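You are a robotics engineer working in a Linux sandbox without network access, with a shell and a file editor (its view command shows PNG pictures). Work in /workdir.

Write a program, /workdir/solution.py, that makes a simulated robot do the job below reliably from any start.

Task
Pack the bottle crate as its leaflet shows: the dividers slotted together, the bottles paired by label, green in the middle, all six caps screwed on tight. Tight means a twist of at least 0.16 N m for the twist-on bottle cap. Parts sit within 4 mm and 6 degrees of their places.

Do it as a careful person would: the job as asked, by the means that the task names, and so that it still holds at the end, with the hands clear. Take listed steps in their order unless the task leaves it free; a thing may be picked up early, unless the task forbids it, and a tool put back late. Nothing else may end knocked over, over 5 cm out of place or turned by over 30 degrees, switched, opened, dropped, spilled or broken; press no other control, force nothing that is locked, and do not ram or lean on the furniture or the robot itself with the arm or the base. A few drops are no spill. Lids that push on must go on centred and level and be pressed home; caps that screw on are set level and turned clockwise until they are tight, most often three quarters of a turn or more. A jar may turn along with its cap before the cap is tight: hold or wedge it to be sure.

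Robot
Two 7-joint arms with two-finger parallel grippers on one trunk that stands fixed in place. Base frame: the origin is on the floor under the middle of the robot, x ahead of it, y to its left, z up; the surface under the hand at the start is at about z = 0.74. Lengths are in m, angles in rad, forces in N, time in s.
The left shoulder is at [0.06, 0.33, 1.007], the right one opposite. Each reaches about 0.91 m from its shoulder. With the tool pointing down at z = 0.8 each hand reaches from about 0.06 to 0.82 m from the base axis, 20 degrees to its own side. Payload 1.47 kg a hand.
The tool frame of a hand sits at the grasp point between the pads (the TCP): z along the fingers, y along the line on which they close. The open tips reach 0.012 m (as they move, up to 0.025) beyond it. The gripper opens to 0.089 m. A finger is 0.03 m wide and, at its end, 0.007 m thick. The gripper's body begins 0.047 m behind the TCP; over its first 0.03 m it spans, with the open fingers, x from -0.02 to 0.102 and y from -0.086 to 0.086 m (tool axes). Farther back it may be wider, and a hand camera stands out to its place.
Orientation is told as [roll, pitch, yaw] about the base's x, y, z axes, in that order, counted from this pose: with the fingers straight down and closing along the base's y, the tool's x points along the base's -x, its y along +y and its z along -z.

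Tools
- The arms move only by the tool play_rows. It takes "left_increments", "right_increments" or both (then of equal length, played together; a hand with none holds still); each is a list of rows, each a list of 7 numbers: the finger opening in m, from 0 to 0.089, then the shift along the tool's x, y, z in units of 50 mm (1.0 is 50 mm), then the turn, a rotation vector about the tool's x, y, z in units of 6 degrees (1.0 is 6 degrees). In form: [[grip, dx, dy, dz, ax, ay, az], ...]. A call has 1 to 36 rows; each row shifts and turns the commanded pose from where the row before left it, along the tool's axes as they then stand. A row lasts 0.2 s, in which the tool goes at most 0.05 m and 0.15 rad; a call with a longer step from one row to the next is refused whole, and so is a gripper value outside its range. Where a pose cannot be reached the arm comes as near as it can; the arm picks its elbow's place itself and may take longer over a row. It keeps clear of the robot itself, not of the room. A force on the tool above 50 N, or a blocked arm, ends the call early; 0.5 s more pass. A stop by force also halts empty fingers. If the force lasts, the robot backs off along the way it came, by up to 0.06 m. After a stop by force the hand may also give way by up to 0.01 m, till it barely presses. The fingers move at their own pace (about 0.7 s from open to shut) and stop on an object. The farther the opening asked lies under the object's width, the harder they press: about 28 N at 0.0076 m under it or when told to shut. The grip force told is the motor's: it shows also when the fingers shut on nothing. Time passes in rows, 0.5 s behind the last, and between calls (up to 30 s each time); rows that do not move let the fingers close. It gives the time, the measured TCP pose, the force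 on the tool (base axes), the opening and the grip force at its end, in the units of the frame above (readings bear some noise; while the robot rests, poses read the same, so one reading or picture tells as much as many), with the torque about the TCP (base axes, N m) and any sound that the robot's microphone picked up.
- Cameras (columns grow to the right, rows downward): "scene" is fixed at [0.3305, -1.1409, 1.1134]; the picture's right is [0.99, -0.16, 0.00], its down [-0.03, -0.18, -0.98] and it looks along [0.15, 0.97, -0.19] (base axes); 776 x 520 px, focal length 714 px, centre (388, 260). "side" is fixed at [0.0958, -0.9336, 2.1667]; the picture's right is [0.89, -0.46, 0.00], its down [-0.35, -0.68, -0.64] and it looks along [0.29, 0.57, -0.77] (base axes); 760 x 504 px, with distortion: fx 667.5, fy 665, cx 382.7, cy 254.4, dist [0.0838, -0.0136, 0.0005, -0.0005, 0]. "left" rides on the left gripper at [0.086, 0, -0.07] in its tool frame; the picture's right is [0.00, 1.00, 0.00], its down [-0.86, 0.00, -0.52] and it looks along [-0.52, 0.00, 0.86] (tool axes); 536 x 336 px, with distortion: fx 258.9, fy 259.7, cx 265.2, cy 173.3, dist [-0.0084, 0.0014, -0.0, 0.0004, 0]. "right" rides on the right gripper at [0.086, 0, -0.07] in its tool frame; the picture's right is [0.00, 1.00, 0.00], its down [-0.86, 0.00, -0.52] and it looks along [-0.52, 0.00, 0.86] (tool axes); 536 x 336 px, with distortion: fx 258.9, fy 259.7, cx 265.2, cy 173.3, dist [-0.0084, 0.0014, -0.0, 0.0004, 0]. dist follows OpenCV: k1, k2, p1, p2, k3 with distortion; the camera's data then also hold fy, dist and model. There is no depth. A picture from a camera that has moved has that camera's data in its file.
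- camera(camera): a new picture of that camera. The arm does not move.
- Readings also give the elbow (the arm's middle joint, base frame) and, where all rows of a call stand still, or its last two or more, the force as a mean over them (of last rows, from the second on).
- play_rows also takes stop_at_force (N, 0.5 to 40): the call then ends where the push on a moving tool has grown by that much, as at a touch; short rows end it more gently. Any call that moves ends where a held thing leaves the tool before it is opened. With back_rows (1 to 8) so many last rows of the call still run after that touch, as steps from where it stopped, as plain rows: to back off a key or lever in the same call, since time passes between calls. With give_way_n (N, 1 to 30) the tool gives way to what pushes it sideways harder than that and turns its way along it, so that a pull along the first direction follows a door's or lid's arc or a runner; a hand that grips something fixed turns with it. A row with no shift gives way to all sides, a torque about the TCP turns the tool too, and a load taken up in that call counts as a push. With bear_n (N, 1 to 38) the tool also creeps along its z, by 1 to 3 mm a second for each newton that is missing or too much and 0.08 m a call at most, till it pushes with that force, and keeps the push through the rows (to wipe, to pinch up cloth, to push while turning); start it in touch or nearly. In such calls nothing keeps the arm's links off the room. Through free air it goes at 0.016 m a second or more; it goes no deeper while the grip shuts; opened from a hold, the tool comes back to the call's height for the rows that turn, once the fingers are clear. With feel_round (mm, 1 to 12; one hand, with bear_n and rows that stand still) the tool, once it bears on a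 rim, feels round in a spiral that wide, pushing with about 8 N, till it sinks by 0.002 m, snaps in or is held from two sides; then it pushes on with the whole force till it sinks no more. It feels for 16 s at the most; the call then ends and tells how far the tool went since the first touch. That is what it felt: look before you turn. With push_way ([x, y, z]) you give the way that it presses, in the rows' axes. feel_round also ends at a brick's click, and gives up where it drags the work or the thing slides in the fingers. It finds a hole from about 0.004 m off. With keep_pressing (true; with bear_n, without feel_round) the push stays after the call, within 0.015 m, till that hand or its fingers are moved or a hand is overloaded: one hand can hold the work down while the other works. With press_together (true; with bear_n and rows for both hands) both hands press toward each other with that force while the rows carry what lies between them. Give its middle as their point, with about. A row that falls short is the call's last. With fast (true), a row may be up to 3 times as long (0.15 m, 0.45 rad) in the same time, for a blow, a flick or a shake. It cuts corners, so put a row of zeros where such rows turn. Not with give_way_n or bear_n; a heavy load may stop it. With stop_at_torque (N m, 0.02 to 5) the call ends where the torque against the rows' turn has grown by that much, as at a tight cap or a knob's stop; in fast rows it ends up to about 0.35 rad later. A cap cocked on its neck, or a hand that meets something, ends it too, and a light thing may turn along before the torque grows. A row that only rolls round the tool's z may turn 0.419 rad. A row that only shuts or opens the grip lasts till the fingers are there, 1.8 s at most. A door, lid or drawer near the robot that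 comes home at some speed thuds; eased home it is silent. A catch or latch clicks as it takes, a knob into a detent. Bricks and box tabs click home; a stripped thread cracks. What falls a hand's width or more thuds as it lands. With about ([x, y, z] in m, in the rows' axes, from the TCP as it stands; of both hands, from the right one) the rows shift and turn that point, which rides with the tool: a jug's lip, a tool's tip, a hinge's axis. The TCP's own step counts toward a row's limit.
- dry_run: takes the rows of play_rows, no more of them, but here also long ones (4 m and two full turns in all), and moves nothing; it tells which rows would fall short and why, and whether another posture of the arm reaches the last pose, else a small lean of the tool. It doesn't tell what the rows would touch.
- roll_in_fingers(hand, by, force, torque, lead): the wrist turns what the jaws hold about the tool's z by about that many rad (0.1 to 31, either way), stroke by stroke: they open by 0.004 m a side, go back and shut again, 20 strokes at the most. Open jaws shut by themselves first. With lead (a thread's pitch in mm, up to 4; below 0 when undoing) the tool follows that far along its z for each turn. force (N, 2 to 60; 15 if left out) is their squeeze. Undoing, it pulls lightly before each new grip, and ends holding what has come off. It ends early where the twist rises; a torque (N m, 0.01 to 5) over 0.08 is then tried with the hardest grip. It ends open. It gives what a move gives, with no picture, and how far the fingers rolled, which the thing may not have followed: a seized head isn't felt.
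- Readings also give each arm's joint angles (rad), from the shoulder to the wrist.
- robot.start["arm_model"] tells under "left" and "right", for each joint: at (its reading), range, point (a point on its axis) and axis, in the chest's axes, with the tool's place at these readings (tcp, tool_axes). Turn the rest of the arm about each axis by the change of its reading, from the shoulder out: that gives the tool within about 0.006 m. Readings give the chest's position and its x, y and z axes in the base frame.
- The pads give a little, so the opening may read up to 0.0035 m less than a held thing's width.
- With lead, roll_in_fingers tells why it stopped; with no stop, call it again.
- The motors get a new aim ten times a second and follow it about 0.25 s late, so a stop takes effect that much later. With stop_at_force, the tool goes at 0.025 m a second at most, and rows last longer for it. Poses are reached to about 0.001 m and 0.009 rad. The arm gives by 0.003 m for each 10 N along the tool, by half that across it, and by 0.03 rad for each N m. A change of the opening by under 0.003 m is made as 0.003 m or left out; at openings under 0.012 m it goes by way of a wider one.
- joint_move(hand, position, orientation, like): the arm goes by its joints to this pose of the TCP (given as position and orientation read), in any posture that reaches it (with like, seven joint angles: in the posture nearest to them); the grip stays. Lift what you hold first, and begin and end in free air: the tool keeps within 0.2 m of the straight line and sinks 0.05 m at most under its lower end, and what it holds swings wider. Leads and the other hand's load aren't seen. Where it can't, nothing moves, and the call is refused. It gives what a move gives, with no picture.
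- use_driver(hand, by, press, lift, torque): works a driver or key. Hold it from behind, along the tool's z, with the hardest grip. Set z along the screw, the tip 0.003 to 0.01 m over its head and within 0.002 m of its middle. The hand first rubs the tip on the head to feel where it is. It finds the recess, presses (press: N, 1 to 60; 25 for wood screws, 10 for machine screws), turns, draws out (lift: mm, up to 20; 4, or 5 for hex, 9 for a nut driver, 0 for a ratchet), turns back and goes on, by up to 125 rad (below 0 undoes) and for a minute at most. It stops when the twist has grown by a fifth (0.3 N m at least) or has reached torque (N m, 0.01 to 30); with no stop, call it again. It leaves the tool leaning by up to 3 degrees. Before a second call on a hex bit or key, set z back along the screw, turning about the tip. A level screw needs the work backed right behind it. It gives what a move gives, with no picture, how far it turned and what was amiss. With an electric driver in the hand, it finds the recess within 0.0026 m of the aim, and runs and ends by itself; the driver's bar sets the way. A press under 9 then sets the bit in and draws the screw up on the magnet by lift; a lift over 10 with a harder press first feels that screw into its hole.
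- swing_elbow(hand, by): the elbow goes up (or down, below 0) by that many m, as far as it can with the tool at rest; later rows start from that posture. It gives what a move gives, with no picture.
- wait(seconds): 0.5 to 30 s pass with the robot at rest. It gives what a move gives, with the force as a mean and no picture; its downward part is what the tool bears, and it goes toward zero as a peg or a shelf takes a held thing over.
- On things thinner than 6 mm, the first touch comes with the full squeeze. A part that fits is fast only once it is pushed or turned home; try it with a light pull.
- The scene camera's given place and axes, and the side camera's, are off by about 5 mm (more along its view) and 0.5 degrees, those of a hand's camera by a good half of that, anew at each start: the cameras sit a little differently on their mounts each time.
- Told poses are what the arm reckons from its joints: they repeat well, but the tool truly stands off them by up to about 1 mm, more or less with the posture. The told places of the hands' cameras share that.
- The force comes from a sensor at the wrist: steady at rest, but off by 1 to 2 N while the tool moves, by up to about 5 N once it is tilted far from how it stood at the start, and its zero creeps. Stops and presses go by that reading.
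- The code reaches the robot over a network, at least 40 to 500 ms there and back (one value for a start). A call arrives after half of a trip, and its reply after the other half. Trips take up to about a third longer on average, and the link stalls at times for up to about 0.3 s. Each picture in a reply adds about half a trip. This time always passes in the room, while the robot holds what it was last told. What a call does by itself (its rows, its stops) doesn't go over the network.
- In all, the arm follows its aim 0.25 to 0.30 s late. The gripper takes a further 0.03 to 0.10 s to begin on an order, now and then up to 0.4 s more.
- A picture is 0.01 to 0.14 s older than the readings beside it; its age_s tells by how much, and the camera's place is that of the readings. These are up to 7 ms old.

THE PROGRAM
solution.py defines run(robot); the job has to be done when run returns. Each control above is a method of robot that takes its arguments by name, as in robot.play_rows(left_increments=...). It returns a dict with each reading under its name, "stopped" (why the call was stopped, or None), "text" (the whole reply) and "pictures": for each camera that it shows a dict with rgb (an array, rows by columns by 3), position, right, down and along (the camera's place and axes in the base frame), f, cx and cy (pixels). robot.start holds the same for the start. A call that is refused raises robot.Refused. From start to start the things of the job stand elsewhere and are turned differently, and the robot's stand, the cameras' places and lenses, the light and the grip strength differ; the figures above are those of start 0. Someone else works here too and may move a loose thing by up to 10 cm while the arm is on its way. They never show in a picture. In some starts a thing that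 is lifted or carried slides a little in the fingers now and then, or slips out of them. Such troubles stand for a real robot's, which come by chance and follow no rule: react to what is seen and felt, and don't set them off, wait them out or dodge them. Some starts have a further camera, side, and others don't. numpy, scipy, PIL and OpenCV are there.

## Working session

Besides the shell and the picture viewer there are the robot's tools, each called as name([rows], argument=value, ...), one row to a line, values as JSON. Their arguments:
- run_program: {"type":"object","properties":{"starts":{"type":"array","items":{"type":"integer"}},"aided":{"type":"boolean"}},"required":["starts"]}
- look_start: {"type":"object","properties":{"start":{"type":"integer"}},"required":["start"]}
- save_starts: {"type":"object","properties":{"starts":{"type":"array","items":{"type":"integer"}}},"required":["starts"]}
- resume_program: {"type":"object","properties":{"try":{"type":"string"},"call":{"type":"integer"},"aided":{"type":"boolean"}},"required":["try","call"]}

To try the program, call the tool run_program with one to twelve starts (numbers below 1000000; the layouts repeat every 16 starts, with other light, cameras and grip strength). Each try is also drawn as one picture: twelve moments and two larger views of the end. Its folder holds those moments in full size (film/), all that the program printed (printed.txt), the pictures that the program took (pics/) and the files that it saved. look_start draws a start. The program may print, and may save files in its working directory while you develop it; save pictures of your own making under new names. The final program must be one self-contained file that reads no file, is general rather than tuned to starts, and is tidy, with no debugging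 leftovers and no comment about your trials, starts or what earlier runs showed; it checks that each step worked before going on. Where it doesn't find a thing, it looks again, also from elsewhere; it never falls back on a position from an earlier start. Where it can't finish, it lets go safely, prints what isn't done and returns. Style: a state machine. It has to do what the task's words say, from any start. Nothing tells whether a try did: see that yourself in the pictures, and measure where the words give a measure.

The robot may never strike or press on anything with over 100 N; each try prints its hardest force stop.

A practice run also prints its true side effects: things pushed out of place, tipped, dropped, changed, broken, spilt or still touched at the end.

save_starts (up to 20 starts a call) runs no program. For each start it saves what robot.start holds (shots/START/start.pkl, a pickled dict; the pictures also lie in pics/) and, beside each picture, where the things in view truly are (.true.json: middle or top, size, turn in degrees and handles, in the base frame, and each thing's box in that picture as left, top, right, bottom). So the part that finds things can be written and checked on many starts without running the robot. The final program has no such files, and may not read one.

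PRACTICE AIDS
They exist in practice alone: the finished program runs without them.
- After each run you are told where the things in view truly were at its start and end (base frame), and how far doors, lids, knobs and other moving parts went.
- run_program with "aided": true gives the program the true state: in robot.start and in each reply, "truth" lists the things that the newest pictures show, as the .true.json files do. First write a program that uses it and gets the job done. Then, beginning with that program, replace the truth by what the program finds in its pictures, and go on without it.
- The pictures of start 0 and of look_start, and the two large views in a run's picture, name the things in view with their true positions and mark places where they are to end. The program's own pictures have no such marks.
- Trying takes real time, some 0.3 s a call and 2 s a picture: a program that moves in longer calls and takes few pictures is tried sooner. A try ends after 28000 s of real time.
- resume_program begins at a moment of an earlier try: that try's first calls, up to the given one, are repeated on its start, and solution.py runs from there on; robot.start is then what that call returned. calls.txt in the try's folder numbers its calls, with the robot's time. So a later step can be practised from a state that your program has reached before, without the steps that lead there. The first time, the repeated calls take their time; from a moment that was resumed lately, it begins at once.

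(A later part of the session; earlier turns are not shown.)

View /workdir/runs/035_start5003/film.png

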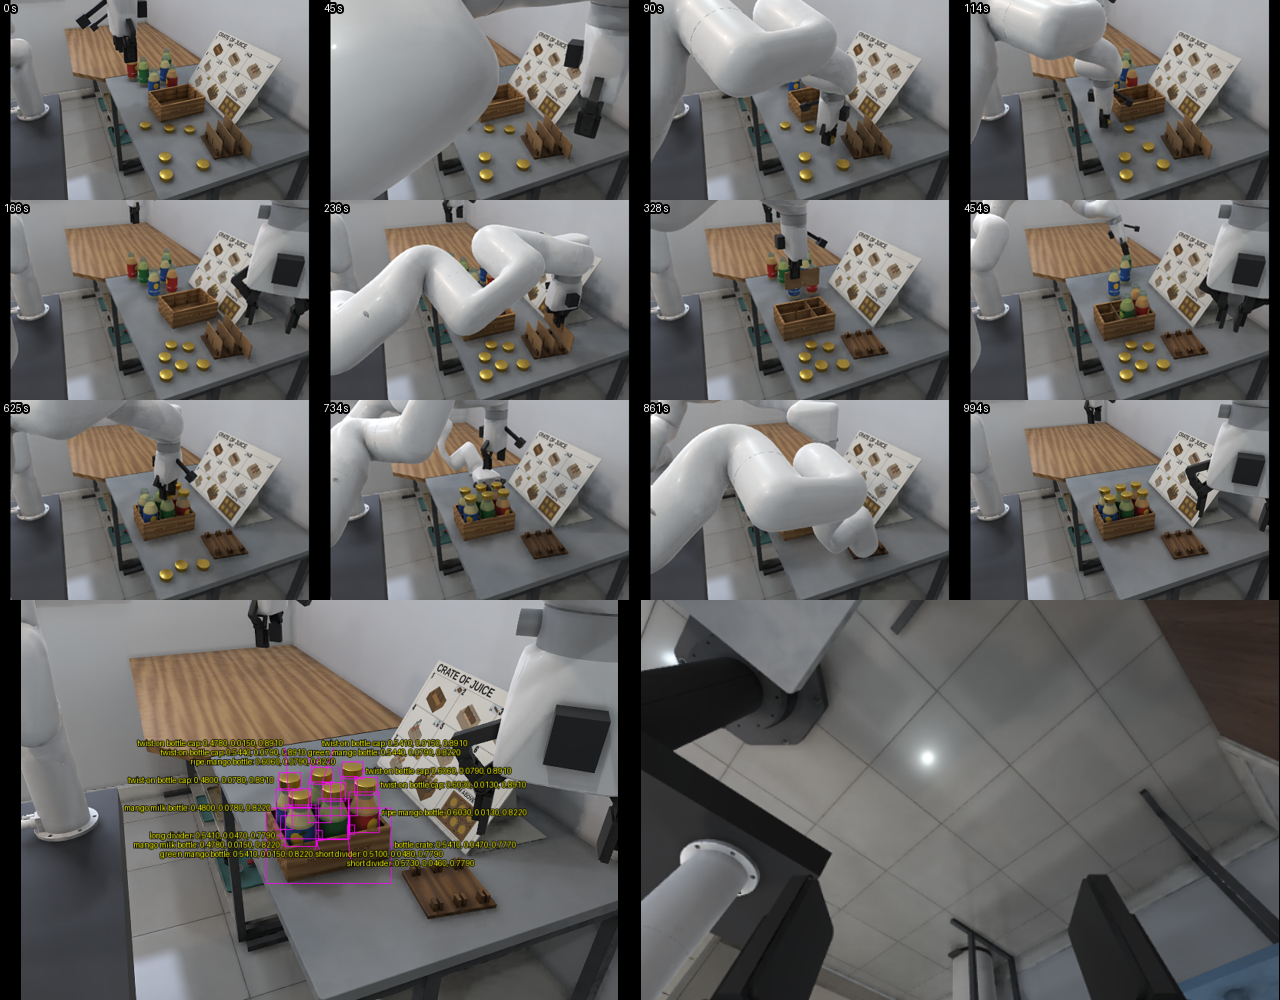

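View /workdir/runs/035_start5011/film.png

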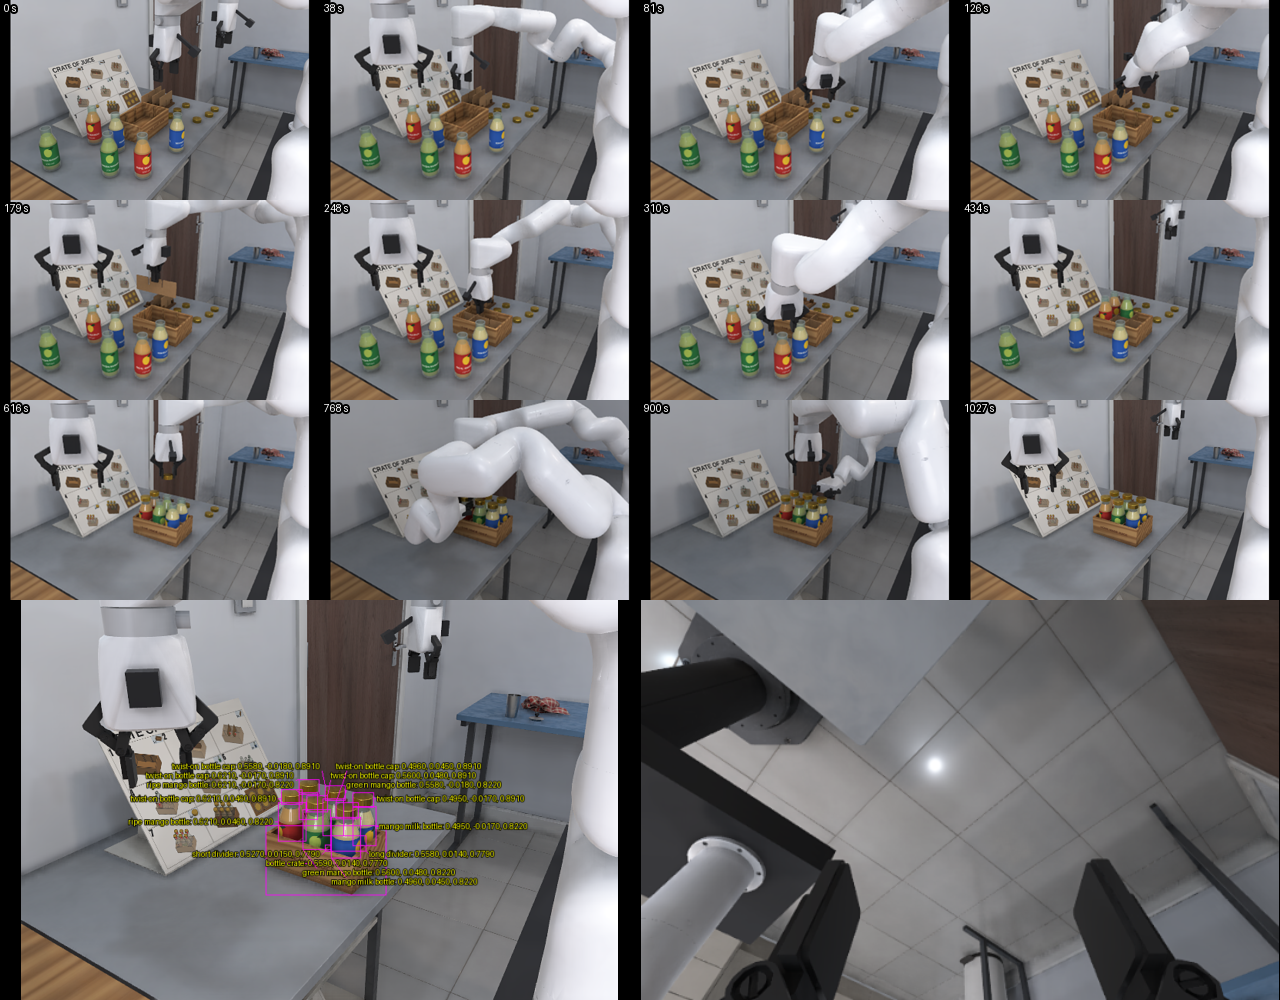

